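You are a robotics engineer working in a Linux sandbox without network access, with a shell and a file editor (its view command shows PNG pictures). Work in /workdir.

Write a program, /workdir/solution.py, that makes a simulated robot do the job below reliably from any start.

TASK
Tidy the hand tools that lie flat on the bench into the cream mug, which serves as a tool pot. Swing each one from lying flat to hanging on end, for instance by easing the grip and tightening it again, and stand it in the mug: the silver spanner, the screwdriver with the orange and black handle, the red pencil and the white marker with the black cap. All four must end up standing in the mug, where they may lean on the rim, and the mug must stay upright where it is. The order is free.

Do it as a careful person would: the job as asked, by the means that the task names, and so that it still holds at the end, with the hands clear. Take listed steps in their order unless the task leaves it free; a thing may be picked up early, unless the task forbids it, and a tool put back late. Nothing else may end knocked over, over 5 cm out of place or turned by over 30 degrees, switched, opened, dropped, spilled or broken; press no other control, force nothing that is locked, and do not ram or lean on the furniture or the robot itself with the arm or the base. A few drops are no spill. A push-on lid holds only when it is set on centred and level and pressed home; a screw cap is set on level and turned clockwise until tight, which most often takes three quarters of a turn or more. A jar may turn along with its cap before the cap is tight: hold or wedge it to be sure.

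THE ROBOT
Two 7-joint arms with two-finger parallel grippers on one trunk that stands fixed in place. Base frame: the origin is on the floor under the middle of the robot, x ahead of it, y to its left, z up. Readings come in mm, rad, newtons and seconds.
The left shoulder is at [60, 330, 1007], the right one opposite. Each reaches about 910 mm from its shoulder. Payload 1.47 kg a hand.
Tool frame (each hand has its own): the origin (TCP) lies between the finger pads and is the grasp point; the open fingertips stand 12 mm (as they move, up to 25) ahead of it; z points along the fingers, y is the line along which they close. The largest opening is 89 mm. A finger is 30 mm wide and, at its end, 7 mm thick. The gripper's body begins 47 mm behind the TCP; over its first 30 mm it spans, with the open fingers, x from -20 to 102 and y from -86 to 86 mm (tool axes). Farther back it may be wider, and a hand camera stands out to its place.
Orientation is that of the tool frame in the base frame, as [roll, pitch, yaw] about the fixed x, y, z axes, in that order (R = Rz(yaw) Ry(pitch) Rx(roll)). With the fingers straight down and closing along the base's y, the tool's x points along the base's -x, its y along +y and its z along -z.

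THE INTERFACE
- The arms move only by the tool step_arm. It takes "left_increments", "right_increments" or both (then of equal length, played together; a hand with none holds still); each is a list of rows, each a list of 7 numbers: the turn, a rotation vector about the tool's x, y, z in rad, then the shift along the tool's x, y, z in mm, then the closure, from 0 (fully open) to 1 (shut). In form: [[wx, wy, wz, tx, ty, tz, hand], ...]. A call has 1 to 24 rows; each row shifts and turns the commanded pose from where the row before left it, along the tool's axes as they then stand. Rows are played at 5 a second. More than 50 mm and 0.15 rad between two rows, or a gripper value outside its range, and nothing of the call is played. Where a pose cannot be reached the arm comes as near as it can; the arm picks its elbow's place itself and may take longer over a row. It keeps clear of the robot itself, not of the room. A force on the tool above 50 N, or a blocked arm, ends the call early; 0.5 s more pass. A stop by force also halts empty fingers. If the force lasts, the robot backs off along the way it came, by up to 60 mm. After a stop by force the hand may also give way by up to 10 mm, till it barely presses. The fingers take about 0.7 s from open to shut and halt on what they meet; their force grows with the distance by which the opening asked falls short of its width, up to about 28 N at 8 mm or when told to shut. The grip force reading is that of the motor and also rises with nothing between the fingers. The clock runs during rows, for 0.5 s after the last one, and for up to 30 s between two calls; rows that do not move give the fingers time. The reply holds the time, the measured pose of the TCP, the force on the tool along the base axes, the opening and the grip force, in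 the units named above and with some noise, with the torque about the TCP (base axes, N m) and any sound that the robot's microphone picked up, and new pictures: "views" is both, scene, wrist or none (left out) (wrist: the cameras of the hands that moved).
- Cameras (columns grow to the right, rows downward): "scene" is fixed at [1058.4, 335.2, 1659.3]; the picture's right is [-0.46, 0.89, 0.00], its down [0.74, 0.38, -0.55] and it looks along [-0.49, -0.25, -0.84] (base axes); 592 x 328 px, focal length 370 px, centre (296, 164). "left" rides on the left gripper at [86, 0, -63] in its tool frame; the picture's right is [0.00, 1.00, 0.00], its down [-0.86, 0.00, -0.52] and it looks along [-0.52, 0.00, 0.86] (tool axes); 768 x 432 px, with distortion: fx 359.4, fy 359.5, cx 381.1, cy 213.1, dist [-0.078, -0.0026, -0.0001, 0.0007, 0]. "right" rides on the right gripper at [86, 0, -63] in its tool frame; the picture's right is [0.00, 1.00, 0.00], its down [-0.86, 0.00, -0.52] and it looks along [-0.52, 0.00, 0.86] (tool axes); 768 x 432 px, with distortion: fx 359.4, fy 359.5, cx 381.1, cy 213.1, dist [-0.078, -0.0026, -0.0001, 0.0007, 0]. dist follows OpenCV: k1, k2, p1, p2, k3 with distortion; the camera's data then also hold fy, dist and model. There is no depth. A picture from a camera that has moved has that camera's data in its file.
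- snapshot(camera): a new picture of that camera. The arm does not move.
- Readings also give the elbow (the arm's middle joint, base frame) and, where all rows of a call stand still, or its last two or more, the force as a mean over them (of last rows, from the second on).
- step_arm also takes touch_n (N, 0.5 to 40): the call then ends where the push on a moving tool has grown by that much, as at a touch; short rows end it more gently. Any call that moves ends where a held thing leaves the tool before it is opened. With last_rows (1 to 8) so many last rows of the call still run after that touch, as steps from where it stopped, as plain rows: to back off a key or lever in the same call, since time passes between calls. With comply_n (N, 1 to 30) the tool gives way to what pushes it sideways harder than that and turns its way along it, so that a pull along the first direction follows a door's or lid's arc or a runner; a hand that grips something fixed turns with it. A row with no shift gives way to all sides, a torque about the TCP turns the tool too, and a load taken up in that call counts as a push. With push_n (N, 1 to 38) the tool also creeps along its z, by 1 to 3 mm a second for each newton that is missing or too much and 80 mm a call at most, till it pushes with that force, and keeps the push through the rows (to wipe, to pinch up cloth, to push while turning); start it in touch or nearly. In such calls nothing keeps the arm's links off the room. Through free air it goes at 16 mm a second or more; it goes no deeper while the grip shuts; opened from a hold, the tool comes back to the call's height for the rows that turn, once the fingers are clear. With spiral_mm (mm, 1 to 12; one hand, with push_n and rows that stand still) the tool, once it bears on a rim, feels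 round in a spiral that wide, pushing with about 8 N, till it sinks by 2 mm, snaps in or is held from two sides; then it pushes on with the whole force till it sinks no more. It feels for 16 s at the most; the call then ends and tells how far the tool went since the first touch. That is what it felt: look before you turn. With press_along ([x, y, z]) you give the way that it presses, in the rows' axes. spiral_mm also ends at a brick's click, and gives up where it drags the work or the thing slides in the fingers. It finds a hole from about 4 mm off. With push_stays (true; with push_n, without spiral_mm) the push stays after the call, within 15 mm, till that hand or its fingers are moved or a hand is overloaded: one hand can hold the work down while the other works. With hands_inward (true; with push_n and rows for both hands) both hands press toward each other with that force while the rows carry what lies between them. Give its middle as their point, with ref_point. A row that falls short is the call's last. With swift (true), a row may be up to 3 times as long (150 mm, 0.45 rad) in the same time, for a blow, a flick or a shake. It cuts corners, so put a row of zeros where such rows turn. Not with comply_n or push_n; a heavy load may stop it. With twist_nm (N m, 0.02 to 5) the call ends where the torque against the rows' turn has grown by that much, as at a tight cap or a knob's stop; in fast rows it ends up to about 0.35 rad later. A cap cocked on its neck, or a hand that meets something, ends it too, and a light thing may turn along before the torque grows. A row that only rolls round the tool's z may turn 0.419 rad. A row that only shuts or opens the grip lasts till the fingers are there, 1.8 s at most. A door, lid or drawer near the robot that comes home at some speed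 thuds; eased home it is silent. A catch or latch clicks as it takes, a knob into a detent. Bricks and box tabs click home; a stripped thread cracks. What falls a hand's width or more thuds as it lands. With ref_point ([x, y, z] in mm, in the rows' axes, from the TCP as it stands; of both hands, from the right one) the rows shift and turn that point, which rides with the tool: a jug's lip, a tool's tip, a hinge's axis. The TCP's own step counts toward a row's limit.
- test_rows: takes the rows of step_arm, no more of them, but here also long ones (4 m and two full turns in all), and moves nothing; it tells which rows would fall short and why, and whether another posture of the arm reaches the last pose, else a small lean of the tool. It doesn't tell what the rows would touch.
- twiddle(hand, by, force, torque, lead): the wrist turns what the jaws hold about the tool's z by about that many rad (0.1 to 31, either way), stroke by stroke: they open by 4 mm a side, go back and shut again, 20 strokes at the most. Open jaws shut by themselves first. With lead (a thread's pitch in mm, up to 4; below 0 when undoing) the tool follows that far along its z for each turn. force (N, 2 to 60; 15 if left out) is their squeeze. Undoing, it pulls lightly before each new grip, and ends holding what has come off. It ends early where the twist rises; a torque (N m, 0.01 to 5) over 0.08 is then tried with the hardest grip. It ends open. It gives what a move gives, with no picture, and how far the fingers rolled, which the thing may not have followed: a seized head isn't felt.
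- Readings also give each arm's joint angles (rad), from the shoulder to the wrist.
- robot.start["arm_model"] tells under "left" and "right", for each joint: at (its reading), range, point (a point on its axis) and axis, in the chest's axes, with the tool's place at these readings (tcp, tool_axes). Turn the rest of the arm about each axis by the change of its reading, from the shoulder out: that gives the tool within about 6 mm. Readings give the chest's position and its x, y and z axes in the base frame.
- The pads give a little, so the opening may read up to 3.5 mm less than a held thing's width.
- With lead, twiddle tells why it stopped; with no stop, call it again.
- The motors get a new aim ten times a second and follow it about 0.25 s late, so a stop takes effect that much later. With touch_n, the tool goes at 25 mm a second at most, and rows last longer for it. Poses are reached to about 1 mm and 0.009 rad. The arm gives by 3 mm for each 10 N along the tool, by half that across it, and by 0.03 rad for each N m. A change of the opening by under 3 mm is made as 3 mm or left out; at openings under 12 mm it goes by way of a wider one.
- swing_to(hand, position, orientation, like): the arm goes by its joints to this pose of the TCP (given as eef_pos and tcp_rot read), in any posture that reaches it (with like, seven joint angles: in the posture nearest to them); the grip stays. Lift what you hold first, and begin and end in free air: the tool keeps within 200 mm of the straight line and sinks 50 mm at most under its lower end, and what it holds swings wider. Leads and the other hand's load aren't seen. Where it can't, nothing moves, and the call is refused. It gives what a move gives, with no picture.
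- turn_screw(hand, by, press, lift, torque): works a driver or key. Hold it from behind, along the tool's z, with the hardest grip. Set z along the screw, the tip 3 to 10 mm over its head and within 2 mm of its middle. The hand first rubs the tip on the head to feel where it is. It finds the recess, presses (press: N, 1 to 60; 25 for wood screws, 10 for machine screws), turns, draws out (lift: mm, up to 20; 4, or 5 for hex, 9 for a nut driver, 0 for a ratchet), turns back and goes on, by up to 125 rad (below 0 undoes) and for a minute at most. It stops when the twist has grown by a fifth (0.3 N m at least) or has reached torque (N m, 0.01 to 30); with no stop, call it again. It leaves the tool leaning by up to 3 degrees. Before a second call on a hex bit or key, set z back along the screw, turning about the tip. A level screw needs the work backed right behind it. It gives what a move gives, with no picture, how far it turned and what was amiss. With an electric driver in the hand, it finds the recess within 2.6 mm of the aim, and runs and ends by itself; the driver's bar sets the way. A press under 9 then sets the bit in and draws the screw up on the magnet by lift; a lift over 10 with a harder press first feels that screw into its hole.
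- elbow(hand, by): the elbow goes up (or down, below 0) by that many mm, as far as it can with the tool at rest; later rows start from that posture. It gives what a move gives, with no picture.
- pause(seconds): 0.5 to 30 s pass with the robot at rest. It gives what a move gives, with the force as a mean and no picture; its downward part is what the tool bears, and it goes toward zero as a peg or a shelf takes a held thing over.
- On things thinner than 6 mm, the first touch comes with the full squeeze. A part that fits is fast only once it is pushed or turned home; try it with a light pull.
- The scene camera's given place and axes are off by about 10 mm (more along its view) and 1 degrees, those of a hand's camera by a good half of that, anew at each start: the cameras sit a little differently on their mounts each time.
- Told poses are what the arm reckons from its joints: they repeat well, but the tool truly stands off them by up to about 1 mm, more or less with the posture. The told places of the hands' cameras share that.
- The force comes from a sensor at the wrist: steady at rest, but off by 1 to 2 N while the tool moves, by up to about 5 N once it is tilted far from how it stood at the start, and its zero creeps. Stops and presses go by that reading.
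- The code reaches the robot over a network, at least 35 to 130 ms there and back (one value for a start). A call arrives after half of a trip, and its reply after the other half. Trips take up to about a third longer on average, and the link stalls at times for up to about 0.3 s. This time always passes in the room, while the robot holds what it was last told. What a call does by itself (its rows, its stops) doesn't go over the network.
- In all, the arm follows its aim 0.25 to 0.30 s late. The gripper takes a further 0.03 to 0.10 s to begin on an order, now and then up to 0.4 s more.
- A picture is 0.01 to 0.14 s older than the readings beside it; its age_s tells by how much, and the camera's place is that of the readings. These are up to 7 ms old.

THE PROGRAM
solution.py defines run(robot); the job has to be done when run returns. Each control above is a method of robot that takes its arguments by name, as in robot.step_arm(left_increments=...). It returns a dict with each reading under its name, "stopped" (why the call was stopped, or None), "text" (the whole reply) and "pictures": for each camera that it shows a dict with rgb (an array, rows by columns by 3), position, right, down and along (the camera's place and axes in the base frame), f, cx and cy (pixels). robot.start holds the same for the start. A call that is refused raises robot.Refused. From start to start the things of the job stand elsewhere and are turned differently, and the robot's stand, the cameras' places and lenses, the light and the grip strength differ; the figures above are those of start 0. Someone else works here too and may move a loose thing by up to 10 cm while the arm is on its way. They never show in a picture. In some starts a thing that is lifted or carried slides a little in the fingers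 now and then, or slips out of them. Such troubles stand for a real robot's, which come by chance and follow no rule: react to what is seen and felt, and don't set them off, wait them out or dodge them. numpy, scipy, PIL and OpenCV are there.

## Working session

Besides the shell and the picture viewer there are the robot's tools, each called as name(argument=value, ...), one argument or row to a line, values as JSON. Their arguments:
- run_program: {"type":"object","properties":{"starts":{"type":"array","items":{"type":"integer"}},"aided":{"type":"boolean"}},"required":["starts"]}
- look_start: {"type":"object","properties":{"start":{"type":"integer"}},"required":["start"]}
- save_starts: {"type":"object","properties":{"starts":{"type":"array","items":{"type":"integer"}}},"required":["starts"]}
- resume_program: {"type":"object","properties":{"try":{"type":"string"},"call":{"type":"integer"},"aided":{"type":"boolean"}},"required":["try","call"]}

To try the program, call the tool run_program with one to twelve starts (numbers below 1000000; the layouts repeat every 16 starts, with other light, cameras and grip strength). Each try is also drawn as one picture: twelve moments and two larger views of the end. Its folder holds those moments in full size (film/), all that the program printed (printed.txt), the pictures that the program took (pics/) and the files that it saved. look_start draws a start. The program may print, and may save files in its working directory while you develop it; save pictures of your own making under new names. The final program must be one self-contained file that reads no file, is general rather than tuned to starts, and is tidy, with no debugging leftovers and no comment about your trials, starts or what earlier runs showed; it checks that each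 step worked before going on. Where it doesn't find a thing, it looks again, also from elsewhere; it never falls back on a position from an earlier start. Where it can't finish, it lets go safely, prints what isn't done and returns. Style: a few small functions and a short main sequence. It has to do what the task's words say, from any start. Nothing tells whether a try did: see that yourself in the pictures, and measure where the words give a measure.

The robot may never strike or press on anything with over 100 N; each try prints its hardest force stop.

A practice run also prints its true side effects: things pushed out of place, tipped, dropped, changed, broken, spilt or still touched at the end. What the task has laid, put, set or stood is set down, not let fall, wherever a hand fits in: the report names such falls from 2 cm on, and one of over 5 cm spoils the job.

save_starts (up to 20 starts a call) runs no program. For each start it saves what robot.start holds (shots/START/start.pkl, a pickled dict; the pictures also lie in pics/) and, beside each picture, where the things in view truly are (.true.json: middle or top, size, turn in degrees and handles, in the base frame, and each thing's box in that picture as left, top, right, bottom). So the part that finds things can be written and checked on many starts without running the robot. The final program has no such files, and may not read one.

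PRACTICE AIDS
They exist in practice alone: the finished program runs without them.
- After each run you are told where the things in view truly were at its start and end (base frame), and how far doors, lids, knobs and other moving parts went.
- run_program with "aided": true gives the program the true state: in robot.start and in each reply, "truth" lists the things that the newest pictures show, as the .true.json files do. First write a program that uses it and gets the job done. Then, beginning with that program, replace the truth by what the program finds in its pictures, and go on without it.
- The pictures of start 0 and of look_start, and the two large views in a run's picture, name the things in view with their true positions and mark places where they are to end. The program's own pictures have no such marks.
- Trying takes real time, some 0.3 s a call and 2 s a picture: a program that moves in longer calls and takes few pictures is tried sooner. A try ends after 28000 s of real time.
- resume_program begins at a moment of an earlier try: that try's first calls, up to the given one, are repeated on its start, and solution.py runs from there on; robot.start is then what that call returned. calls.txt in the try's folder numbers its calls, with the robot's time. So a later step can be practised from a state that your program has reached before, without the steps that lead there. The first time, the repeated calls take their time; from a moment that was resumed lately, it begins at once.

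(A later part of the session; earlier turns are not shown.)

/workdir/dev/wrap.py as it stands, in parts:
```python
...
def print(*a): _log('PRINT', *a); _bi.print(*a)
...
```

run_program(
  starts=[4805,4806,4807,4808,4809,4810,4811,4812,4813,4814,4815,4816],
)

```text
start 4805: the program ran to its end; ended at 616 s after 339 calls; force stops 0; side effects: none; picture: runs/028_start4805/film.png
truly, at the start (base frame, mm): spanner middle [531.0, 200.0, 754.0], turned -100.0 degrees; mug middle [699.0, 43.0, 797.0], turned 96.0 degrees; cross screwdriver middle [641.0, -196.0, 765.0], turned 163.0 degrees; pencil middle [674.0, 230.0, 754.0], turned 59.0 degrees; whiteboard marker middle [677.0, -276.0, 759.0], turned -90.0 degrees
truly, at the end (base frame, mm): spanner middle [685.0, 53.0, 841.0], turned -56.0 degrees; mug middle [699.0, 43.0, 797.0], turned 96.0 degrees; cross screwdriver middle [693.0, 8.0, 858.0], turned -109.0 degrees; pencil middle [676.0, 10.0, 836.0], turned 90.0 degrees; whiteboard marker middle [719.0, 34.0, 834.0], turned 14.0 degrees
truly, parts that move: home key slides from 0 (shut) to 2 (open) mm: -0 at the start, -0 to -0 on the way, -0 at the end; tilt down key slides from 0 (shut) to 2 (open) mm: -0 at the start, -0 to -0 on the way, -0 at the end; shutter key slides from 0 (shut) to 2 (open) mm: -0 at the start, -0 to -0 on the way, -0 at the end; elbow down key slides from 0 (shut) to 2 (open) mm: -0 at the start, -0 to -0 on the way, -0 at the end; tilt up key slides from 0 (shut) to 2 (open) mm: -0 at the start, -0 to -0 on the way, -0 at the end; lift down key slides from 0 (shut) to 2 (open) mm: -0 at the start, -0 to -0 on the way, -0 at the end; elbow up key slides from 0 (shut) to 2 (open) mm: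 -0 at the start, -0 to -0 on the way, -0 at the end; pan right key slides from 0 (shut) to 2 (open) mm: -0 at the start, -0 to -0 on the way, -0 at the end
screwdriver: it has slipped
screwdriver: it has slipped
screwdriver: it has slid too far in the fingers
screwdriver: it is first moved to where the hand has room
All four tools stand in the mug.

start 4806: the program ran to its end; ended at 315 s after 163 calls; force stops 0; side effects: none; picture: runs/028_start4806/film.png
truly, at the start (base frame, mm): spanner middle [480.0, 260.0, 754.0], turned -98.0 degrees; mug middle [627.0, 141.0, 797.0], turned -16.0 degrees; cross screwdriver middle [516.0, -100.0, 765.0], turned -138.0 degrees; pencil middle [648.0, 279.0, 754.0], turned -153.0 degrees; whiteboard marker middle [627.0, -226.0, 759.0], turned -90.0 degrees; black marker cap middle [570.0, -225.0, 759.0], turned -90.0 degrees
truly, at the end (base frame, mm): spanner middle [600.0, 177.0, 843.0], turned -72.0 degrees; mug middle [627.0, 141.0, 797.0], turned -16.0 degrees; cross screwdriver middle [600.0, 131.0, 858.0], turned -97.0 degrees; pencil middle [579.0, 141.0, 841.0], turned 55.0 degrees; whiteboard marker middle [630.0, 152.0, 834.0], turned 49.0 degrees; black marker cap middle [629.0, 153.0, 777.0], turned 49.0 degrees
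truly, parts that move: home key slides from 0 (shut) to 2 (open) mm: -0 at the start, -0 to -0 on the way, -0 at the end; shutter key slides from 0 (shut) to 2 (open) mm: -0 at the start, -0 to -0 on the way, -0 at the end; tilt down key slides from 0 (shut) to 2 (open) mm: -0 at the start, -0 to -0 on the way, -0 at the end; tilt up key slides from 0 (shut) to 2 (open) mm: -0 at the start, -0 to -0 on the way, -0 at the end; elbow down key slides from 0 (shut) to 2 (open) mm: -0 at the start, -0 to -0 on the way, -0 at the end; elbow up key slides from 0 (shut) to 2 (open) mm: -0 at the start, -0 to -0 on the way, -0 at the end; lens focus ring turns from 0 (shut) to 120 (open) degrees: 0 at the start, 0 to 0 on the way, 0 at the end; camera head turns from 0 (shut) to 40 (open) degrees: 0 at the start, 0 to 0 on the way, 0 at the end
All four tools stand in the mug.

start 4807: the program ran to its end; ended at 505 s after 293 calls; force stops 0; side effects: none; picture: runs/028_start4807/film.png
truly, at the start (base frame, mm): spanner middle [580.0, 155.0, 754.0], turned 82.0 degrees; mug middle [710.0, -84.0, 797.0], turned 14.0 degrees; cross screwdriver middle [602.0, -279.0, 765.0], turned 82.0 degrees; pencil middle [718.0, 229.0, 754.0], turned 173.0 degrees; whiteboard marker middle [727.0, -276.0, 759.0], turned -90.0 degrees
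truly, at the end (base frame, mm): spanner middle [678.0, -60.0, 841.0], turned -76.0 degrees; mug middle [710.0, -84.0, 797.0], turned 14.0 degrees; cross screwdriver middle [683.0, -105.0, 858.0], turned -94.0 degrees; pencil middle [666.0, -104.0, 841.0], turned -82.0 degrees; whiteboard marker middle [712.0, -78.0, 813.0], turned 110.0 degrees
truly, parts that move: home key slides from 0 (shut) to 2 (open) mm: -0 at the start, -0 to -0 on the way, -0 at the end; tilt down key slides from 0 (shut) to 2 (open) mm: -0 at the start, -0 to -0 on the way, -0 at the end; shutter key slides from 0 (shut) to 2 (open) mm: -0 at the start, -0 to -0 on the way, -0 at the end; elbow down key slides from 0 (shut) to 2 (open) mm: -0 at the start, -0 to -0 on the way, -0 at the end; tilt up key slides from 0 (shut) to 2 (open) mm: -0 at the start, -0 to -0 on the way, -0 at the end; lift down key slides from 0 (shut) to 2 (open) mm: -0 at the start, -0 to -0 on the way, -0 at the end; elbow up key slides from 0 (shut) to 2 (open) mm: -0 at the start, -0 to -0 on the way, -0 at the end; parts scale tare button slides from 0 (shut) to 2 (open) mm: -0 at the start, -0 to -0 on the way, -0 at the end
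screwdriver: it has slipped
screwdriver: it has slipped
screwdriver: it has slipped
All four tools stand in the mug.

start 4808: the program ran to its end; ended at 402 s after 206 calls; force stops 0; side effects: none; picture: runs/028_start4808/film.png
truly, at the start (base frame, mm): spanner middle [638.0, 290.0, 754.0], turned -82.0 degrees; mug middle [688.0, 15.0, 797.0], turned -21.0 degrees; cross screwdriver middle [550.0, -294.0, 765.0], turned 87.0 degrees; pencil middle [752.0, 264.0, 754.0], turned -64.0 degrees; whiteboard marker middle [677.0, -276.0, 759.0], turned -90.0 degrees; black marker cap middle [620.0, -276.0, 759.0], turned -90.0 degrees
truly, at the end (base frame, mm): spanner middle [661.0, 52.0, 843.0], turned -75.0 degrees; mug middle [688.0, 15.0, 797.0], turned -21.0 degrees; cross screwdriver middle [665.0, 7.0, 858.0], turned -107.0 degrees; pencil middle [648.0, 3.0, 836.0], turned 96.0 degrees; whiteboard marker middle [687.0, 31.0, 834.0], turned 35.0 degrees
truly, parts that move: home key slides from 0 (shut) to 2 (open) mm: -0 at the start, -0 to -0 on the way, -0 at the end; tilt down key slides from 0 (shut) to 2 (open) mm: -0 at the start, -0 to -0 on the way, -0 at the end; shutter key slides from 0 (shut) to 2 (open) mm: -0 at the start, -0 to -0 on the way, -0 at the end; elbow down key slides from 0 (shut) to 2 (open) mm: -0 at the start, -0 to -0 on the way, -0 at the end; tilt up key slides from 0 (shut) to 2 (open) mm: -0 at the start, -0 to -0 on the way, -0 at the end; lift down key slides from 0 (shut) to 2 (open) mm: -0 at the start, -0 to -0 on the way, -0 at the end; elbow up key slides from 0 (shut) to 2 (open) mm: -0 at the start, -0 to -0 on the way, -0 at the end; lens focus ring turns from 0 (shut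) to 120 (open) degrees: 0 at the start, 0 to 0 on the way, 0 at the end
All four tools stand in the mug.

start 4809: the program ran to its end; ended at 460 s after 247 calls; force stops 1, the hardest at 50 N; side effects: none; picture: runs/028_start4809/film.png
truly, at the start (base frame, mm): spanner middle [614.0, 204.0, 754.0], turned 83.0 degrees; mug middle [705.0, 111.0, 797.0], turned 99.0 degrees; cross screwdriver middle [562.0, -194.0, 765.0], turned 92.0 degrees; pencil middle [765.0, 353.0, 754.0], turned -132.0 degrees; whiteboard marker middle [677.0, -276.0, 759.0], turned -90.0 degrees; black marker cap middle [620.0, -275.0, 759.0], turned -90.0 degrees
truly, at the end (base frame, mm): spanner middle [703.0, 125.0, 843.0], turned 91.0 degrees; mug middle [705.0, 111.0, 797.0], turned 99.0 degrees; cross screwdriver middle [704.0, 83.0, 858.0], turned 80.0 degrees; pencil middle [686.0, 73.0, 837.0], turned -82.0 degrees; whiteboard marker middle [727.0, 101.0, 834.0], turned 35.0 degrees
truly, parts that move: home key slides from 0 (shut) to 2 (open) mm: -0 at the start, -0 to -0 on the way, -0 at the end; tilt down key slides from 0 (shut) to 2 (open) mm: -0 at the start, -0 to -0 on the way, -0 at the end; shutter key slides from 0 (shut) to 2 (open) mm: -0 at the start, -0 to -0 on the way, -0 at the end; elbow down key slides from 0 (shut) to 2 (open) mm: -0 at the start, -0 to -0 on the way, -0 at the end; tilt up key slides from 0 (shut) to 2 (open) mm: -0 at the start, -0 to -0 on the way, -0 at the end; lift down key slides from 0 (shut) to 2 (open) mm: -0 at the start, -0 to -0 on the way, -0 at the end; elbow up key slides from 0 (shut) to 2 (open) mm: -0 at the start, -0 to -0 on the way, -0 at the end; lens focus ring turns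 from 0 (shut) to 120 (open) degrees: 0 at the start, 0 to 0 on the way, 0 at the end
screwdriver: the fingers do not hold it
screwdriver: it has slipped
All four tools stand in the mug.

start 4810: the program ran to its end; ended at 649 s after 344 calls; force stops 0; side effects: none; picture: runs/028_start4810/film.png
truly, at the start (base frame, mm): spanner middle [521.0, 305.0, 754.0], turned -98.0 degrees; mug middle [628.0, 187.0, 797.0], turned 161.0 degrees; cross screwdriver middle [480.0, -96.0, 765.0], turned -104.0 degrees; pencil middle [687.0, 407.0, 754.0], turned 34.0 degrees; whiteboard marker middle [627.0, -176.0, 759.0], turned -90.0 degrees; black marker cap middle [570.0, -176.0, 759.0], turned -90.0 degrees
truly, at the end (base frame, mm): spanner middle [638.0, 212.0, 844.0], turned -69.0 degrees; mug middle [628.0, 187.0, 797.0], turned 161.0 degrees; cross screwdriver middle [640.0, 165.0, 858.0], turned -89.0 degrees; pencil middle [622.0, 163.0, 837.0], turned -88.0 degrees; whiteboard marker middle [664.0, 190.0, 834.0], turned 60.0 degrees; black marker cap middle [663.0, 190.0, 777.0], turned 60.0 degrees
truly, parts that move: home key slides from 0 (shut) to 2 (open) mm: -0 at the start, -0 to -0 on the way, -0 at the end; shutter key slides from 0 (shut) to 2 (open) mm: -0 at the start, -0 to -0 on the way, -0 at the end; tilt down key slides from 0 (shut) to 2 (open) mm: -0 at the start, -0 to -0 on the way, -0 at the end; tilt up key slides from 0 (shut) to 2 (open) mm: -0 at the start, -0 to -0 on the way, -0 at the end; elbow down key slides from 0 (shut) to 2 (open) mm: -0 at the start, -0 to -0 on the way, -0 at the end; lens focus ring turns from 0 (shut) to 120 (open) degrees: 0 at the start, 0 to 0 on the way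, 0 at the end; camera head turns from 0 (shut) to 40 (open) degrees: 0 at the start, 0 to 0 on the way, 0 at the end; tight bore of the green idler wheel slides from 0 (shut) to 5 (open) mm: 0 at the start, 0 to 0 on the way, 0 at the end
pencil: it has slipped
pencil: it has slipped
spanner: it has slipped
All four tools stand in the mug.

start 4811: the program ran to its end; ended at 453 s after 252 calls; force stops 0; side effects: none; picture: runs/028_start4811/film.png
truly, at the start (base frame, mm): spanner middle [576.0, 313.0, 754.0], turned 104.0 degrees; mug middle [640.0, 39.0, 797.0], turned -114.0 degrees; cross screwdriver middle [493.0, -148.0, 765.0], turned 87.0 degrees; pencil middle [620.0, 176.0, 754.0], turned -15.0 degrees; whiteboard marker middle [627.0, -276.0, 759.0], turned -90.0 degrees; black marker cap middle [570.0, -276.0, 759.0], turned -90.0 degrees
truly, at the end (base frame, mm): spanner middle [637.0, 87.0, 843.0], turned -79.0 degrees; mug middle [640.0, 39.0, 797.0], turned -114.0 degrees; cross screwdriver middle [636.0, 40.0, 858.0], turned -100.0 degrees; pencil middle [617.0, 46.0, 841.0], turned 75.0 degrees; whiteboard marker middle [664.0, 63.0, 834.0], turned 35.0 degrees
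truly, parts that move: home key slides from 0 (shut) to 2 (open) mm: -0 at the start, -0 to -0 on the way, -0 at the end; tilt down key slides from 0 (shut) to 2 (open) mm: -0 at the start, -0 to -0 on the way, -0 at the end; shutter key slides from 0 (shut) to 2 (open) mm: -0 at the start, -0 to -0 on the way, -0 at the end; elbow down key slides from 0 (shut) to 2 (open) mm: -0 at the start, -0 to -0 on the way, -0 at the end; tilt up key slides from 0 (shut) to 2 (open) mm: -0 at the start, -0 to -0 on the way, -0 at the end; elbow up key slides from 0 (shut) to 2 (open) mm: -0 at the start, -0 to -0 on the way, -0 at the end; lift down key slides from 0 (shut) to 2 (open) mm: -0 at the start, -0 to -0 on the way, -0 at the end; lens focus ring turns from 0 (shut) to 120 (open) degrees: 0 at the start, 0 to 0 on the way, 0 at the end
screwdriver: it has slipped
screwdriver: the fingers do not hold it
screwdriver: it is first moved to where the hand has room
All four tools stand in the mug.

start 4812: the program ran to its end; ended at 298 s after 164 calls; force stops 0; side effects: none; picture: runs/028_start4812/film.png
truly, at the start (base frame, mm): spanner middle [487.0, 394.0, 754.0], turned 102.0 degrees; mug middle [618.0, 51.0, 797.0], turned 14.0 degrees; cross screwdriver middle [540.0, -150.0, 765.0], turned -90.0 degrees; pencil middle [664.0, 419.0, 754.0], turned 108.0 degrees; whiteboard marker middle [627.0, -176.0, 759.0], turned -90.0 degrees
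truly, at the end (base frame, mm): spanner middle [589.0, 77.0, 842.0], turned -53.0 degrees; mug middle [618.0, 51.0, 797.0], turned 14.0 degrees; cross screwdriver middle [593.0, 33.0, 858.0], turned -105.0 degrees; pencil middle [576.0, 32.0, 836.0], turned 90.0 degrees; whiteboard marker middle [620.0, 55.0, 834.0], turned 47.0 degrees
truly, parts that move: home key slides from 0 (shut) to 2 (open) mm: -0 at the start, -0 to -0 on the way, -0 at the end; shutter key slides from 0 (shut) to 2 (open) mm: -0 at the start, -0 to -0 on the way, -0 at the end; tilt down key slides from 0 (shut) to 2 (open) mm: -0 at the start, -0 to -0 on the way, -0 at the end; tilt up key slides from 0 (shut) to 2 (open) mm: -0 at the start, -0 to -0 on the way, -0 at the end; elbow down key slides from 0 (shut) to 2 (open) mm: -0 at the start, -0 to -0 on the way, -0 at the end; lens focus ring turns from 0 (shut) to 120 (open) degrees: 0 at the start, 0 to 0 on the way, 0 at the end; camera head turns from 0 (shut) to 40 (open) degrees: 0 at the start, 0 to 0 on the way, 0 at the end; parts scale tare button slides from 0 (shut) to 2 (open) mm: -0 at the start, -0 to -0 on the way, -0 at the end
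All four tools stand in the mug.

start 4813: the program ran to its end; ended at 497 s after 270 calls; force stops 0; side effects: none; picture: runs/028_start4813/film.png
truly, at the start (base frame, mm): spanner middle [565.0, 400.0, 754.0], turned -92.0 degrees; mug middle [617.0, 122.0, 797.0], turned -59.0 degrees; cross screwdriver middle [540.0, -200.0, 765.0], turned -90.0 degrees; pencil middle [674.0, 296.0, 754.0], turned 58.0 degrees; whiteboard marker middle [627.0, -226.0, 759.0], turned -90.0 degrees; black marker cap middle [570.0, -226.0, 759.0], turned -90.0 degrees
truly, at the end (base frame, mm): spanner middle [598.0, 169.0, 843.0], turned -72.0 degrees; mug middle [617.0, 123.0, 797.0], turned -58.0 degrees; cross screwdriver middle [598.0, 121.0, 858.0], turned -92.0 degrees; pencil middle [579.0, 126.0, 838.0], turned -99.0 degrees; whiteboard marker middle [624.0, 145.0, 834.0], turned 43.0 degrees; black marker cap middle [623.0, 146.0, 777.0], turned 43.0 degrees
truly, parts that move: home key slides from 0 (shut) to 2 (open) mm: -0 at the start, -0 to -0 on the way, -0 at the end; shutter key slides from 0 (shut) to 2 (open) mm: -0 at the start, -0 to -0 on the way, -0 at the end; tilt down key slides from 0 (shut) to 2 (open) mm: -0 at the start, -0 to -0 on the way, -0 at the end; tilt up key slides from 0 (shut) to 2 (open) mm: -0 at the start, -0 to -0 on the way, -0 at the end; elbow down key slides from 0 (shut) to 2 (open) mm: -0 at the start, -0 to -0 on the way, -0 at the end; elbow up key slides from 0 (shut) to 2 (open) mm: -0 at the start, -0 to -0 on the way, -0 at the end; camera head turns from 0 (shut) to 40 (open) degrees: 0 at the start, 0 to 0 on the way, 0 at the end; parts scale tare button slides from 0 (shut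) to 2 (open) mm: -0 at the start, -0 to -0 on the way, -0 at the end
screwdriver: it has slipped
screwdriver: it has slipped
pencil: the fingers do not hold it
All four tools stand in the mug.

start 4814: the program ran to its end; ended at 533 s after 294 calls; force stops 0; side effects: none; picture: runs/028_start4814/film.png
truly, at the start (base frame, mm): spanner middle [556.0, 321.0, 754.0], turned -76.0 degrees; mug middle [662.0, 52.0, 797.0], turned -80.0 degrees; cross screwdriver middle [590.0, -150.0, 765.0], turned -90.0 degrees; pencil middle [690.0, 430.0, 754.0], turned -131.0 degrees; whiteboard marker middle [677.0, -176.0, 759.0], turned -90.0 degrees; black marker cap middle [620.0, -176.0, 759.0], turned -90.0 degrees
truly, at the end (base frame, mm): spanner middle [650.0, 101.0, 843.0], turned -73.0 degrees; mug middle [662.0, 52.0, 797.0], turned -80.0 degrees; cross screwdriver middle [649.0, 63.0, 858.0], turned 89.0 degrees; pencil middle [630.0, 59.0, 837.0], turned 82.0 degrees; whiteboard marker middle [677.0, 78.0, 834.0], turned 53.0 degrees
truly, parts that move: home key slides from 0 (shut) to 2 (open) mm: -0 at the start, -0 to -0 on the way, -0 at the end; shutter key slides from 0 (shut) to 2 (open) mm: -0 at the start, -0 to -0 on the way, -0 at the end; tilt down key slides from 0 (shut) to 2 (open) mm: -0 at the start, -0 to -0 on the way, -0 at the end; tilt up key slides from 0 (shut) to 2 (open) mm: -0 at the start, -0 to -0 on the way, -0 at the end; elbow down key slides from 0 (shut) to 2 (open) mm: -0 at the start, -0 to -0 on the way, -0 at the end; parts scale tare button slides from 0 (shut) to 2 (open) mm: -0 at the start, -0 to -0 on the way, -0 at the end; tight bore of the green idler wheel slides from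 0 (shut) to 5 (open) mm: 0 at the start, 0 to 0 on the way, 0 at the end; lens focus ring turns from 0 (shut) to 120 (open) degrees: 0 at the start, 0 to 0 on the way, 0 at the end
screwdriver: it has slipped
screwdriver: it has slipped
screwdriver: it has slipped
All four tools stand in the mug.

start 4815: the program ran to its end; ended at 303 s after 158 calls; force stops 0; side effects: none; picture: runs/028_start4815/film.png
truly, at the start (base frame, mm): spanner middle [603.0, 211.0, 754.0], turned 163.0 degrees; mug middle [647.0, -52.0, 797.0], turned -126.0 degrees; cross screwdriver middle [598.0, -194.0, 765.0], turned -6.0 degrees; pencil middle [773.0, 146.0, 754.0], turned 5.0 degrees; whiteboard marker middle [677.0, -276.0, 759.0], turned -90.0 degrees; black marker cap middle [620.0, -276.0, 759.0], turned -90.0 degrees
truly, at the end (base frame, mm): spanner middle [648.0, -6.0, 844.0], turned -84.0 degrees; mug middle [647.0, -52.0, 797.0], turned -126.0 degrees; cross screwdriver middle [675.0, -55.0, 856.0], turned -27.0 degrees; pencil middle [639.0, -52.0, 830.0], turned 78.0 degrees; whiteboard marker middle [677.0, -29.0, 835.0], turned 33.0 degrees
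truly, parts that move: home key slides from 0 (shut) to 2 (open) mm: -0 at the start, -0 to -0 on the way, -0 at the end; tilt down key slides from 0 (shut) to 2 (open) mm: -0 at the start, -0 to -0 on the way, -0 at the end; shutter key slides from 0 (shut) to 2 (open) mm: -0 at the start, -0 to -0 on the way, -0 at the end; elbow down key slides from 0 (shut) to 2 (open) mm: -0 at the start, -0 to -0 on the way, -0 at the end; tilt up key slides from 0 (shut) to 2 (open) mm: -0 at the start, -0 to -0 on the way, -0 at the end; lift down key slides from 0 (shut) to 2 (open) mm: -0 at the start, -0 to -0 on the way, -0 at the end; elbow up key slides from 0 (shut) to 2 (open) mm: -0 at the start, -0 to -0 on the way, -0 at the end; parts scale tare button slides from 0 (shut) to 2 (open) mm: -0 at the start, -0 to -0 on the way, -0 at the end
All four tools stand in the mug.

start 4816: the program ran to its end; ended at 347 s after 185 calls; force stops 0; side effects: none; picture: runs/028_start4816/film.png
truly, at the start (base frame, mm): spanner middle [638.0, 392.0, 754.0], turned -88.0 degrees; mug middle [688.0, 95.0, 797.0], turned 77.0 degrees; cross screwdriver middle [612.0, -47.0, 765.0], turned -16.0 degrees; pencil middle [747.0, 392.0, 754.0], turned -89.0 degrees; whiteboard marker middle [677.0, -176.0, 759.0], turned -90.0 degrees; black marker cap middle [620.0, -176.0, 759.0], turned -90.0 degrees
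truly, at the end (base frame, mm): spanner middle [676.0, 109.0, 843.0], turned -78.0 degrees; mug middle [688.0, 95.0, 797.0], turned 77.0 degrees; cross screwdriver middle [673.0, 62.0, 858.0], turned -108.0 degrees; pencil middle [656.0, 66.0, 838.0], turned -99.0 degrees; whiteboard marker middle [703.0, 82.0, 834.0], turned 44.0 degrees
truly, parts that move: home key slides from 0 (shut) to 2 (open) mm: -0 at the start, -0 to -0 on the way, -0 at the end; shutter key slides from 0 (shut) to 2 (open) mm: -0 at the start, -0 to -0 on the way, -0 at the end; tilt down key slides from 0 (shut) to 2 (open) mm: -0 at the start, -0 to -0 on the way, -0 at the end; tilt up key slides from 0 (shut) to 2 (open) mm: -0 at the start, -0 to -0 on the way, -0 at the end; elbow down key slides from 0 (shut) to 2 (open) mm: -0 at the start, -0 to -0 on the way, -0 at the end; tight bore of the green idler wheel slides from 0 (shut) to 5 (open) mm: 0 at the start, 0 to 0 on the way, 0 at the end; parts scale tare button slides from 0 (shut) to 2 (open) mm: -0 at the start, -0 to -0 on the way, -0 at the end; lens focus ring turns from 0 (shut) to 120 (open) degrees: 0 at the start, 0 to 0 on the way, 0 at the end
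spanner: the fingers do not hold it
All four tools stand in the mug.
```

```bash
cd /workdir; ls runs/028_start4809 runs/028_start4809/film runs/028_start4809/pics | head -90 | tr '\n' ' '; echo; cat runs/028_start4809/printed.txt; awk 'NF>4' runs/028_start4809/calls.txt | cut -c1-200 | head -20; cat dev/core.py dev/wrap.py > solution.py
```

```text
runs/028_start4809: calls.txt film film.png pics printed.txt solution.py  runs/028_start4809/film: 00_0s.png 01_25s.png 02_46s.png 03_78s.png 04_110s.png 05_132s.png 06_167s.png 07_200s.png 08_254s.png 09_321s.png 10_379s.png 11_460s.png  runs/028_start4809/pics: 000_left.json 000_left.png 000_right.json 000_right.png 000_scene.json 000_scene.png 007_left.json 007_left.png 009_left.json 009_left.png 012_left.json 012_left.png 014_left.json 014_left.png 022_right.json 022_right.png 024_right.json 024_right.png 027_right.json 027_right.png 029_right.json 029_right.png 038_right.json 038_right.png 051_left.json 051_left.png 053_left.json 053_left.png 055_left.json 055_left.png 065_left.json 065_left.png 070_right.json 070_right.png 072_right.json 072_right.png 080_right.json 080_right.png 095_left.json 095_left.png 098_left.json 098_left.png 100_left.json 100_left.png 102_left.json 102_left.png 111_right.json 111_right.png 122_left.json 122_left.png 139_right.json 139_right.png 143_left.json 143_left.png 145_left.json 145_left.png 150_left.json 150_left.png 152_left.json 152_left.png 154_left.json 154_left.png 157_left.json 157_left.png 162_right.json 162_right.png 165_right.json 
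screwdriver: the fingers do not hold it
screwdriver: it has slipped
All four tools stand in the mug.
```

run_program(
  starts=[4809],
  aided=true,
)

```text
start 4809: the program ran to its end; ended at 440 s after 241 calls; force stops 0; side effects: none; picture: runs/029_start4809/film.png
truly, at the start (base frame, mm): spanner middle [614.0, 204.0, 754.0], turned 83.0 degrees; mug middle [705.0, 111.0, 797.0], turned 99.0 degrees; cross screwdriver middle [562.0, -194.0, 765.0], turned 92.0 degrees; pencil middle [765.0, 353.0, 754.0], turned -132.0 degrees; whiteboard marker middle [677.0, -276.0, 759.0], turned -90.0 degrees; black marker cap middle [620.0, -275.0, 759.0], turned -90.0 degrees
truly, at the end (base frame, mm): spanner middle [703.0, 125.0, 844.0], turned 82.0 degrees; mug middle [705.0, 111.0, 797.0], turned 99.0 degrees; cross screwdriver middle [700.0, 74.0, 858.0], turned -85.0 degrees; pencil middle [678.0, 82.0, 842.0], turned -122.0 degrees; whiteboard marker middle [727.0, 99.0, 834.0], turned 34.0 degrees
truly, parts that move: home key slides from 0 (shut) to 2 (open) mm: -0 at the start, -0 to -0 on the way, -0 at the end; tilt down key slides from 0 (shut) to 2 (open) mm: -0 at the start, -0 to -0 on the way, -0 at the end; shutter key slides from 0 (shut) to 2 (open) mm: -0 at the start, -0 to -0 on the way, -0 at the end; elbow down key slides from 0 (shut) to 2 (open) mm: -0 at the start, -0 to -0 on the way, -0 at the end; tilt up key slides from 0 (shut) to 2 (open) mm: -0 at the start, -0 to -0 on the way, -0 at the end; lift down key slides from 0 (shut) to 2 (open) mm: -0 at the start, -0 to -0 on the way, -0 at the end; elbow up key slides from 0 (shut) to 2 (open) mm: -0 at the start, -0 to -0 on the way, -0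 at the end; pan right key slides from 0 (shut) to 2 (open) mm: -0 at the start, -0 to -0 on the way, -0 at the end
screwdriver: it has slipped
spanner: the fingers do not hold it
All four tools stand in the mug.
```

```bash
cd /workdir; cp dev/core.py solution.py; head -3 runs/028_start4809/calls.txt; awk '{printf "%s:%s:%s ", $1,$2,substr($4,1,4)}' runs/028_start4809/calls.txt; echo; python3 - <<'EOF'
import glob,json
for f in sorted(glob.glob('/workdir/runs/028_start4809/pics/*.json'))[11:36]:
    d=json.load(open(f)); print(f.split('/')[-1][:-5],[round(x) for x in d['position']],end='; ')
EOF
```

```text
1 2.6 s step_arm
2 5.2 s step_arm
3 10.6 s step_arm
1:2.6:step 2:5.2:step 3:10.6:step 4:11.9:step 5:12.0:snap 6:15.1:step 7:15.2:snap 8:18.2:step 9:18.2:snap 10:21.0:step 11:21.1:snap 12:22.3:step 13:24.8:swin 14:25.6:step 15:32.1:step 16:33.4:step 17:33.5:snap 18:36.5:step 19:36.6:snap 20:39.6:step 21:39.6:snap 22:42.1:step 23:42.2:snap 24:43.4:step 25:46.3:swin 26:47.1:step 27:60.5:step 28:63.3:step 29:64.9:step 30:64.9:snap 31:66.9:step 32:69.9:step 33:71.9:step 34:72.9:step 35:78.2:step 36:79.3:elbo 37:82.7:step 38:86.9:swin 39:87.0:snap 40:88.5:step 41:88.5:snap 42:91.0:step 43:91.1:snap 44:96.3:step 45:99.0:step 46:100.4:step 47:102.2:step 48:103.8:step 49:105.2:step 50:106.0:swin 51:106.1:snap 52:110.2:swin 53:111.0:step 54:112.3:step 55:112.4:snap 56:114.1:step 57:114.2:snap 58:116.8:swin 59:117.7:step 60:119.8:step 61:123.8:step 62:125.4:step 63:125.5:snap 64:127.6:step 65:129.8:step 66:131.7:step 67:132.9:step 68:134.5:step 69:135.6:step 70:138.2:step 71:140.8:swin 72:142.2:step 73:143.0:swin 74:143.8:step 75:147.3:step 76:147.3:snap 77:150.3:step 78:150.4:snap 79:153.4:step 80:153.5:snap 81:155.9:step 82:156.0:snap 83:157.2:step 84:158.8:swin 85:159.6:step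 86:162.4:step 87:165.8:step 88:167.4:step 89:167.5:snap 90:168.8:step 91:171.0:step 92:172.7:step 93:174.3:step 94:175.5:step 95:177.6:step 96:178.5:elbo 97:181.9:step 98:186.0:swin 99:186.1:snap 100:188.1:step 101:188.9:step 102:190.4:step 103:192.0:step 104:194.1:step 105:196.3:step 106:197.5:step 107:200.5:step 108:203.9:swin 109:205.1:step 110:209.2:swin 111:210.0:step 112:214.1:swin 113:214.1:snap 114:218.2:swin 115:219.0:step 116:221.3:step 117:221.4:snap 118:223.1:step 119:223.2:snap 120:227.0:swin 121:227.8:step 122:231.9:step 123:232.0:snap 124:235.2:step 125:235.3:snap 126:238.3:step 127:238.3:snap 128:240.8:step 129:240.8:snap 130:242.1:step 131:243.8:swin 132:244.6:step 133:250.1:step 134:250.2:snap 135:254.0:step 136:254.0:snap 137:257.2:step 138:257.3:snap 139:259.7:step 140:259.8:snap 141:261.0:step 142:262.8:swin 143:263.6:step 144:266.4:step 145:271.2:step 146:272.9:step 147:273.0:snap 148:274.4:step 149:276.6:step 150:278.3:step 151:279.5:step 152:285.3:step 153:288.5:step 154:289.8:elbo 155:293.4:step 156:297.6:swin 157:297.7:snap 158:300.2:step 159:300.2:snap 160:301.9:step 161:301.9:snap 162:304.8:step 163:304.9:snap 164:311.1:step 165:313.6:step 166:314.6:step 167:317.2:step 168:318.6:step 169:320.0:step 170:320.9:swin 171:320.9:snap 172:325.0:swin 173:325.8:step 174:326.8:step 175:326.9:snap 176:328.6:step 177:328.8:snap 178:331.4:swin 179:332.2:step 180:334.9:step 181:339.1:step 182:340.8:step 183:340.8:snap 184:342.2:step 185:344.2:step 186:346.3:step 187:347.5:step 188:350.7:step 189:351.6:elbo 190:355.2:step 191:359.3:swin 192:359.3:snap 193:360.8:step 194:360.9:snap 195:365.2:step 196:365.2:snap 197:370.8:step 198:372.8:step 199:373.8:step 200:375.6:step 201:377.2:step 202:378.6:step 203:379.4:swin 204:379.5:snap 205:383.5:swin 206:384.3:step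 207:385.8:step 208:385.8:snap 209:387.7:step 210:387.7:snap 211:390.1:swin 212:390.9:step 213:394.4:step 214:398.3:step 215:399.9:step 216:399.9:snap 217:401.3:step 218:403.6:step 219:405.6:step 220:406.6:step 221:407.6:step 222:413.5:step 223:416.1:step 224:417.4:elbo 225:421.0:step 226:425.1:swin 227:425.1:snap 228:426.8:step 229:426.9:snap 230:432.1:step 231:432.1:snap 232:437.5:step 233:440.6:step 234:441.6:step 235:443.4:step 236:444.8:step 237:446.2:step 238:447.0:swin 239:447.0:snap 240:451.1:swin 241:451.9:step 242:453.5:step 243:453.5:snap 244:456.0:step 245:456.0:snap 246:459.1:swin 247:459.9:step 
038_right [809, -276, 916]; 051_left [451, 53, 1121]; 053_left [451, 54, 1121]; 055_left [451, 54, 1121]; 065_left [454, 54, 1121]; 070_right [677, -79, 1097]; 072_right [708, 75, 1155]; 080_right [561, -72, 899]; 095_left [637, 362, 1105]; 098_left [574, 259, 1166]; 100_left [560, 258, 1107]; 102_left [645, 156, 1100]; 111_right [618, -57, 900]; 122_left [453, 55, 1121]; 139_right [467, 73, 1120]; 143_left [591, 213, 1098]; 145_left [698, 102, 1156]; 150_left [637, 363, 1107]; 152_left [574, 259, 1166]; 154_left [560, 258, 1107]; 157_left [646, 155, 1099]; 162_right [638, -262, 1106]; 165_right [576, -160, 1166]; 167_right [560, -160, 1106]; 169_right [646, -58, 1099]; 
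```

View /workdir/runs/028_start4809/film.png

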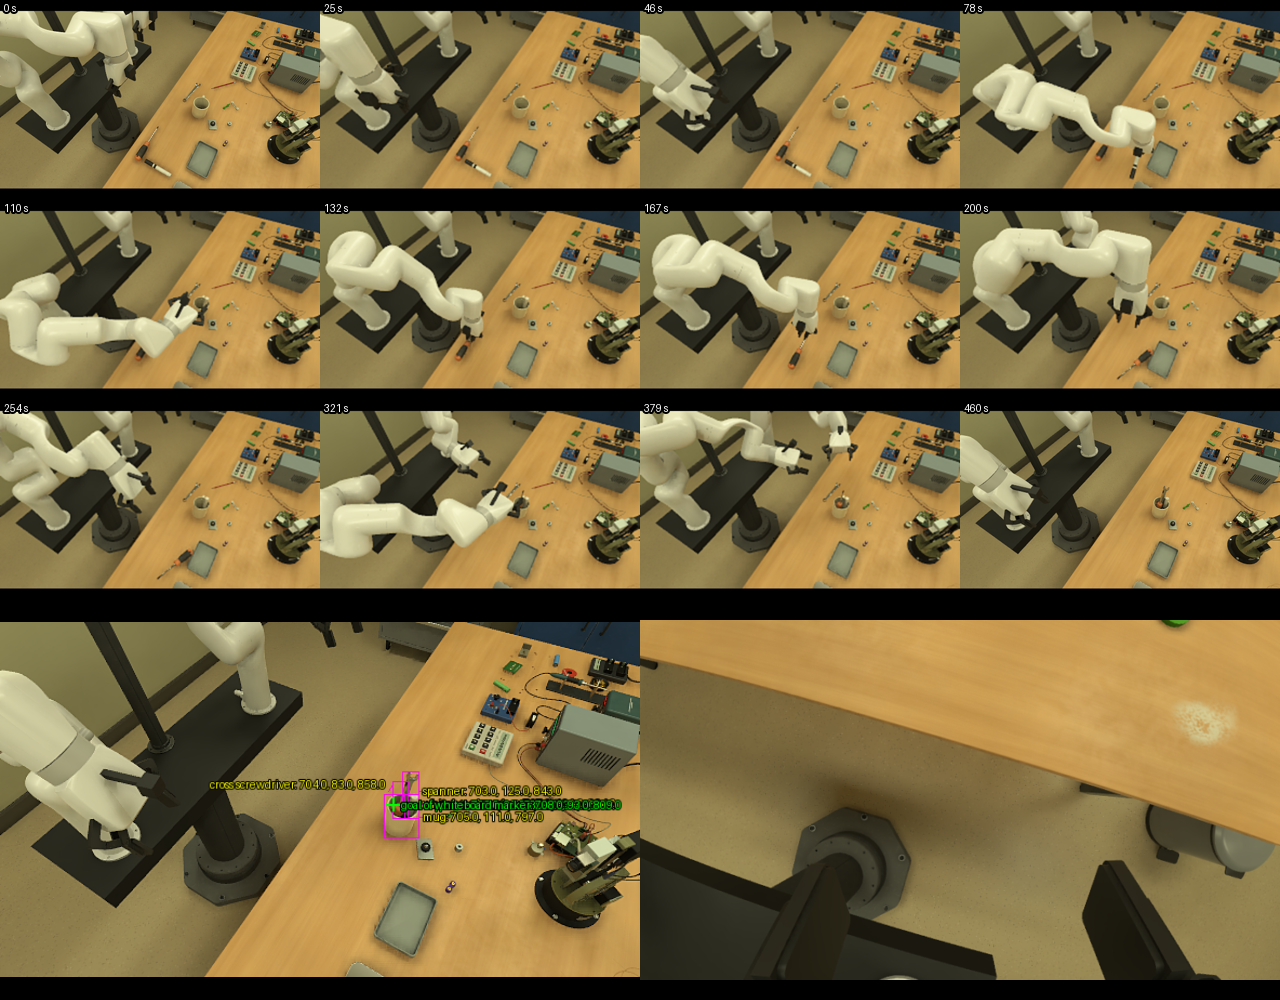

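```bash
cd /workdir; cat > solution.py <<'EOF'
def run(robot):
    print('\n'.join(l for l in robot.start['text'].split('\n') if not l.startswith(('left', 'chest')))[:900])
    print('stopped:', robot.start['stopped'])
EOF
```

```text
(no output)
```

resume_program(
  try="028_start4809",
  call=167,
  aided=true,
)

```text
start 4809: the program ran to its end; ended at 317 s after 0 calls; force stops 1, the hardest at 50 N; side effects: none; picture: runs/030_start4809/film.png
truly, at the start (base frame, mm): spanner middle [614.0, 204.0, 754.0], turned 83.0 degrees; mug middle [705.0, 111.0, 797.0], turned 99.0 degrees; cross screwdriver middle [562.0, -194.0, 765.0], turned 92.0 degrees; pencil middle [765.0, 353.0, 754.0], turned -132.0 degrees; whiteboard marker middle [677.0, -276.0, 759.0], turned -90.0 degrees; black marker cap middle [620.0, -275.0, 759.0], turned -90.0 degrees
truly, at the end (base frame, mm): spanner middle [614.0, 204.0, 754.0], turned 83.0 degrees; mug middle [705.0, 111.0, 797.0], turned 99.0 degrees; cross screwdriver middle [704.0, 83.0, 858.0], turned 80.0 degrees; pencil middle [765.0, 353.0, 754.0], turned -132.0 degrees; whiteboard marker middle [727.0, 101.0, 834.0], turned 35.0 degrees; black marker cap middle [726.0, 102.0, 777.0], turned 35.0 degrees; thumb nut middle [800.0, 60.0, 764.0], turned -63.0 degrees; clamp plate middle [800.0, 60.0, 762.0], turned -63.0 degrees; toothed pulley middle [875.0, 105.0, 758.0], turned -90.0 degrees; small purple finger knuckle middle [892.0, -8.0, 756.0], turned -102.0 degrees; parts tray middle [827.0, -135.0, 760.0], turned -90.0 degrees; short printed finger link middle [825.0, 205.0, 754.0], turned -114.0 degrees; long printed finger link middle [865.0, 235.0, 754.0], turned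 -38.0 degrees; lens focus ring middle [1028.0, -23.0, 1041.0], turned to 0.0 degrees (shut 0.0, open 120.0); camera head middle [1057.0, 14.0, 1034.0], turned to 0.0 degrees (shut 0.0, open 40.0); gear motor shaft middle [1049.0, 199.0, 783.0], turned to 0.0 degrees (shut 0.0, open 360.0)
truly, parts that move: home key slides from 0 (shut) to 2 (open) mm: -0 at the start, -0 to -0 on the way, -0 at the end; tilt down key slides from 0 (shut) to 2 (open) mm: -0 at the start, -0 to -0 on the way, -0 at the end; shutter key slides from 0 (shut) to 2 (open) mm: -0 at the start, -0 to -0 on the way, -0 at the end; elbow down key slides from 0 (shut) to 2 (open) mm: -0 at the start, -0 to -0 on the way, -0 at the end; tilt up key slides from 0 (shut) to 2 (open) mm: -0 at the start, -0 to -0 on the way, -0 at the end; lift down key slides from 0 (shut) to 2 (open) mm: -0 at the start, -0 to -0 on the way, -0 at the end; elbow up key slides from 0 (shut) to 2 (open) mm: -0 at the start, -0 to -0 on the way, -0 at the end; parts scale tare button slides from 0 (shut) to 2 (open) mm: -0 at the start, -0 to -0 on the way, -0 at the end
clock: 317.2
right_eef_pos: [693.8, 27.4, 930.0]
right_tcp_rot: [-3.133, -1.385, 1.367]
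right_wrist_force: [-2.4, 4.0, 2.1]
right_torque: [-0.4, -0.09, -0.44]
right_width: 18.0
right_finger_force: 0.0
right_joint angles: [-0.492, 1.187, 1.192, 1.587, 0.733, 0.447, -2.014]
right_elbow: [329.1, -418.9, 1098.9]
right joints allow a turn about the tool's z of: [5.236, -2.094]
stops so far: 1, the hardest at 50 N
stopped: None
```

resume_program(
  try="028_start4809",
  call=107,
)

```text
start 4809: the program ran to its end; ended at 200 s after 0 calls; force stops 1, the hardest at 50 N; side effects: none; picture: runs/031_start4809/film.png
truly, at the start (base frame, mm): spanner middle [614.0, 204.0, 754.0], turned 83.0 degrees; mug middle [705.0, 111.0, 797.0], turned 99.0 degrees; cross screwdriver middle [562.0, -194.0, 765.0], turned 92.0 degrees; pencil middle [765.0, 353.0, 754.0], turned -132.0 degrees; whiteboard marker middle [677.0, -276.0, 759.0], turned -90.0 degrees; black marker cap middle [620.0, -275.0, 759.0], turned -90.0 degrees
truly, at the end (base frame, mm): spanner middle [614.0, 204.0, 754.0], turned 83.0 degrees; mug middle [705.0, 111.0, 797.0], turned 99.0 degrees; cross screwdriver middle [727.0, -223.0, 758.0], turned -113.0 degrees; pencil middle [765.0, 353.0, 754.0], turned -132.0 degrees; whiteboard marker middle [727.0, 101.0, 834.0], turned 35.0 degrees; black marker cap middle [726.0, 102.0, 777.0], turned 35.0 degrees; parts tray middle [826.0, -135.0, 760.0], turned -90.0 degrees; thumb nut middle [800.0, 60.0, 764.0], turned -63.0 degrees; parts scale tare button middle [789.0, -415.0, 769.0], slid to -0.0 (shut 0.0, open 2.0); lens focus ring middle [1028.0, -23.0, 1041.0], turned to 0.0 degrees (shut 0.0, open 120.0); clamp plate middle [800.0, 60.0, 762.0], turned -63.0 degrees; parts scale middle [875.0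, -360.0, 759.0], turned -90.0 degrees; small purple finger knuckle middle [892.0, -8.0, 756.0], turned -102.0 degrees; camera head middle [1057.0, 14.0, 1034.0], turned to 0.0 degrees (shut 0.0, open 40.0); short printed finger link middle [825.0, 205.0, 754.0], turned -114.0 degrees
truly, parts that move: home key slides from 0 (shut) to 2 (open) mm: -0 at the start, -0 to -0 on the way, -0 at the end; tilt down key slides from 0 (shut) to 2 (open) mm: -0 at the start, -0 to -0 on the way, -0 at the end; shutter key slides from 0 (shut) to 2 (open) mm: -0 at the start, -0 to -0 on the way, -0 at the end; elbow down key slides from 0 (shut) to 2 (open) mm: -0 at the start, -0 to -0 on the way, -0 at the end; tilt up key slides from 0 (shut) to 2 (open) mm: -0 at the start, -0 to -0 on the way, -0 at the end; lift down key slides from 0 (shut) to 2 (open) mm: -0 at the start, -0 to -0 on the way, -0 at the end; elbow up key slides from 0 (shut) to 2 (open) mm: -0 at the start, -0 to -0 on the way, -0 at the end; parts scale tare button slides from 0 (shut) to 2 (open) mm: -0 at the start, -0 to -0 on the way, -0 at the end
clock: 200.5
right_eef_pos: [664.9, -184.8, 1068.6]
right_tcp_rot: [3.14, 0.199, 1.782]
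right_wrist_force: [0.8, -0.5, -0.1]
right_torque: [0.06, 0.11, -0.02]
right_width: 55.3
right_finger_force: 0.0
right_joint angles: [0.223, 0.613, 0.173, 0.911, -0.297, 1.649, -1.436]
right_elbow: [264.1, -274.9, 1216.9]
right joints allow a turn about the tool's z of: [4.712, -1.745]
stops so far: 1, the hardest at 50 N
stopped: None
```

resume_program(
  try="028_start4809",
  call=93,
)

```text
start 4809: the program ran to its end; ended at 174 s after 0 calls; force stops 1, the hardest at 50 N; side effects: screwdriver is still touched; picture: runs/032_start4809/film.png
truly, at the start (base frame, mm): spanner middle [614.0, 204.0, 754.0], turned 83.0 degrees; mug middle [705.0, 111.0, 797.0], turned 99.0 degrees; cross screwdriver middle [562.0, -194.0, 765.0], turned 92.0 degrees; pencil middle [765.0, 353.0, 754.0], turned -132.0 degrees; whiteboard marker middle [677.0, -276.0, 759.0], turned -90.0 degrees; black marker cap middle [620.0, -275.0, 759.0], turned -90.0 degrees
truly, at the end (base frame, mm): spanner middle [614.0, 204.0, 754.0], turned 83.0 degrees; mug middle [705.0, 111.0, 797.0], turned 99.0 degrees; cross screwdriver middle [631.0, -196.0, 758.0], turned 95.0 degrees; pencil middle [765.0, 353.0, 754.0], turned -132.0 degrees; whiteboard marker middle [727.0, 101.0, 834.0], turned 35.0 degrees; parts tray middle [825.0, -135.0, 760.0], turned -90.0 degrees; black marker cap middle [726.0, 102.0, 777.0], turned 35.0 degrees; thumb nut middle [800.0, 60.0, 764.0], turned -63.0 degrees; clamp plate middle [800.0, 60.0, 762.0], turned -63.0 degrees; small purple finger knuckle middle [892.0, -8.0, 756.0], turned -102.0 degrees; parts scale tare button middle [789.0, -415.0, 769.0], slid to -0.0 (shut 0.0, open 2.0); parts scale middle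 [875.0, -360.0, 759.0], turned -90.0 degrees; toothed pulley middle [875.0, 105.0, 758.0], turned -90.0 degrees; ball bearing middle [785.0, -500.0, 753.0], turned -90.0 degrees; short printed finger link middle [825.0, 205.0, 754.0], turned -114.0 degrees; tight bore of the green idler wheel middle [800.0, -560.0, 758.0], slid to 0.0 (shut 0.0, open 5.0)
truly, parts that move: home key slides from 0 (shut) to 2 (open) mm: -0 at the start, -0 to -0 on the way, -0 at the end; tilt down key slides from 0 (shut) to 2 (open) mm: -0 at the start, -0 to -0 on the way, -0 at the end; shutter key slides from 0 (shut) to 2 (open) mm: -0 at the start, -0 to -0 on the way, -0 at the end; elbow down key slides from 0 (shut) to 2 (open) mm: -0 at the start, -0 to -0 on the way, -0 at the end; tilt up key slides from 0 (shut) to 2 (open) mm: -0 at the start, -0 to -0 on the way, -0 at the end; lift down key slides from 0 (shut) to 2 (open) mm: -0 at the start, -0 to -0 on the way, -0 at the end; elbow up key slides from 0 (shut) to 2 (open) mm: -0 at the start, -0 to -0 on the way, -0 at the end; parts scale tare button slides from 0 (shut) to 2 (open) mm: -0 at the start, -0 to -0 on the way, -0 at the end
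clock: 174.3
right_eef_pos: [626.9, -153.5, 777.4]
right_tcp_rot: [-3.142, 0.197, 1.667]
right_wrist_force: [0.2, -0.2, -0.4]
right_mean force: [0.46, -0.15, -0.22]
right_torque: [0.02, 0.07, -0.03]
right_width: 6.0
right_finger_force: 27.2
right_joint angles: [0.312, 0.686, 0.059, 1.628, -0.293, 0.902, -1.115]
right_elbow: [273.8, -257.0, 1199.9]
right joints allow a turn about the tool's z of: [4.887, -2.269]
stops so far: 1, the hardest at 50 N
stopped: None
```

resume_program(
  try="028_start4809",
  call=68,
)

```text
start 4809: the program ran to its end; ended at 134 s after 0 calls; force stops 1, the hardest at 50 N; side effects: screwdriver is still touched; picture: runs/033_start4809/film.png
truly, at the start (base frame, mm): spanner middle [614.0, 204.0, 754.0], turned 83.0 degrees; mug middle [705.0, 111.0, 797.0], turned 99.0 degrees; cross screwdriver middle [562.0, -194.0, 765.0], turned 92.0 degrees; pencil middle [765.0, 353.0, 754.0], turned -132.0 degrees; whiteboard marker middle [677.0, -276.0, 759.0], turned -90.0 degrees; black marker cap middle [620.0, -275.0, 759.0], turned -90.0 degrees
truly, at the end (base frame, mm): spanner middle [614.0, 204.0, 754.0], turned 83.0 degrees; mug middle [705.0, 111.0, 797.0], turned 99.0 degrees; cross screwdriver middle [632.0, -196.0, 757.0], turned 88.0 degrees; pencil middle [765.0, 353.0, 754.0], turned -132.0 degrees; whiteboard marker middle [727.0, 101.0, 834.0], turned 35.0 degrees; parts tray middle [825.0, -135.0, 760.0], turned -90.0 degrees; thumb nut middle [800.0, 60.0, 764.0], turned -63.0 degrees; clamp plate middle [800.0, 60.0, 762.0], turned -63.0 degrees; black marker cap middle [726.0, 102.0, 777.0], turned 35.0 degrees; parts scale tare button middle [789.0, -415.0, 769.0],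 slid to -0.0 (shut 0.0, open 2.0); small purple finger knuckle middle [892.0, -8.0, 756.0], turned -102.0 degrees; parts scale middle [875.0, -360.0, 759.0], turned -90.0 degrees; toothed pulley middle [875.0, 105.0, 758.0], turned -90.0 degrees; ball bearing middle [785.0, -500.0, 753.0], turned -90.0 degrees; short printed finger link middle [825.0, 205.0, 754.0], turned -114.0 degrees; tight bore of the green idler wheel middle [800.0, -560.0, 758.0], slid to 0.0 (shut 0.0, open 5.0)
truly, parts that move: home key slides from 0 (shut) to 2 (open) mm: -0 at the start, -0 to -0 on the way, -0 at the end; tilt down key slides from 0 (shut) to 2 (open) mm: -0 at the start, -0 to -0 on the way, -0 at the end; shutter key slides from 0 (shut) to 2 (open) mm: -0 at the start, -0 to -0 on the way, -0 at the end; elbow down key slides from 0 (shut) to 2 (open) mm: -0 at the start, -0 to -0 on the way, -0 at the end; tilt up key slides from 0 (shut) to 2 (open) mm: -0 at the start, -0 to -0 on the way, -0 at the end; lift down key slides from 0 (shut) to 2 (open) mm: -0 at the start, -0 to -0 on the way, -0 at the end; elbow up key slides from 0 (shut) to 2 (open) mm: -0 at the start, -0 to -0 on the way, -0 at the end; parts scale tare button slides from 0 (shut) to 2 (open) mm: -0 at the start, -0 to -0 on the way, -0 at the end
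clock: 134.5
right_eef_pos: [640.9, -169.0, 787.1]
right_tcp_rot: [-3.137, 0.196, 1.6]
right_wrist_force: [1.0, -0.3, 0.3]
right_torque: [-0.02, 0.1, -0.03]
right_width: 0.0
right_finger_force: 0.0
right_joint angles: [0.271, 0.707, 0.075, 1.56, -0.286, 0.96, -1.096]
right_elbow: [281.1, -264.9, 1195.9]
right joints allow a turn about the tool's z of: [4.712, -2.269]
stops so far: 1, the hardest at 50 N
stopped in row 5 (right hand): the force on the tool passed its limit at 50 N (the readings are from after the stop); the commanded pose is now the measured one
stopped: stopped in row 5 (right hand): the force on the tool passed its limit at 50 N (the readings are from after the stop); the commanded pose is now the measured one
```

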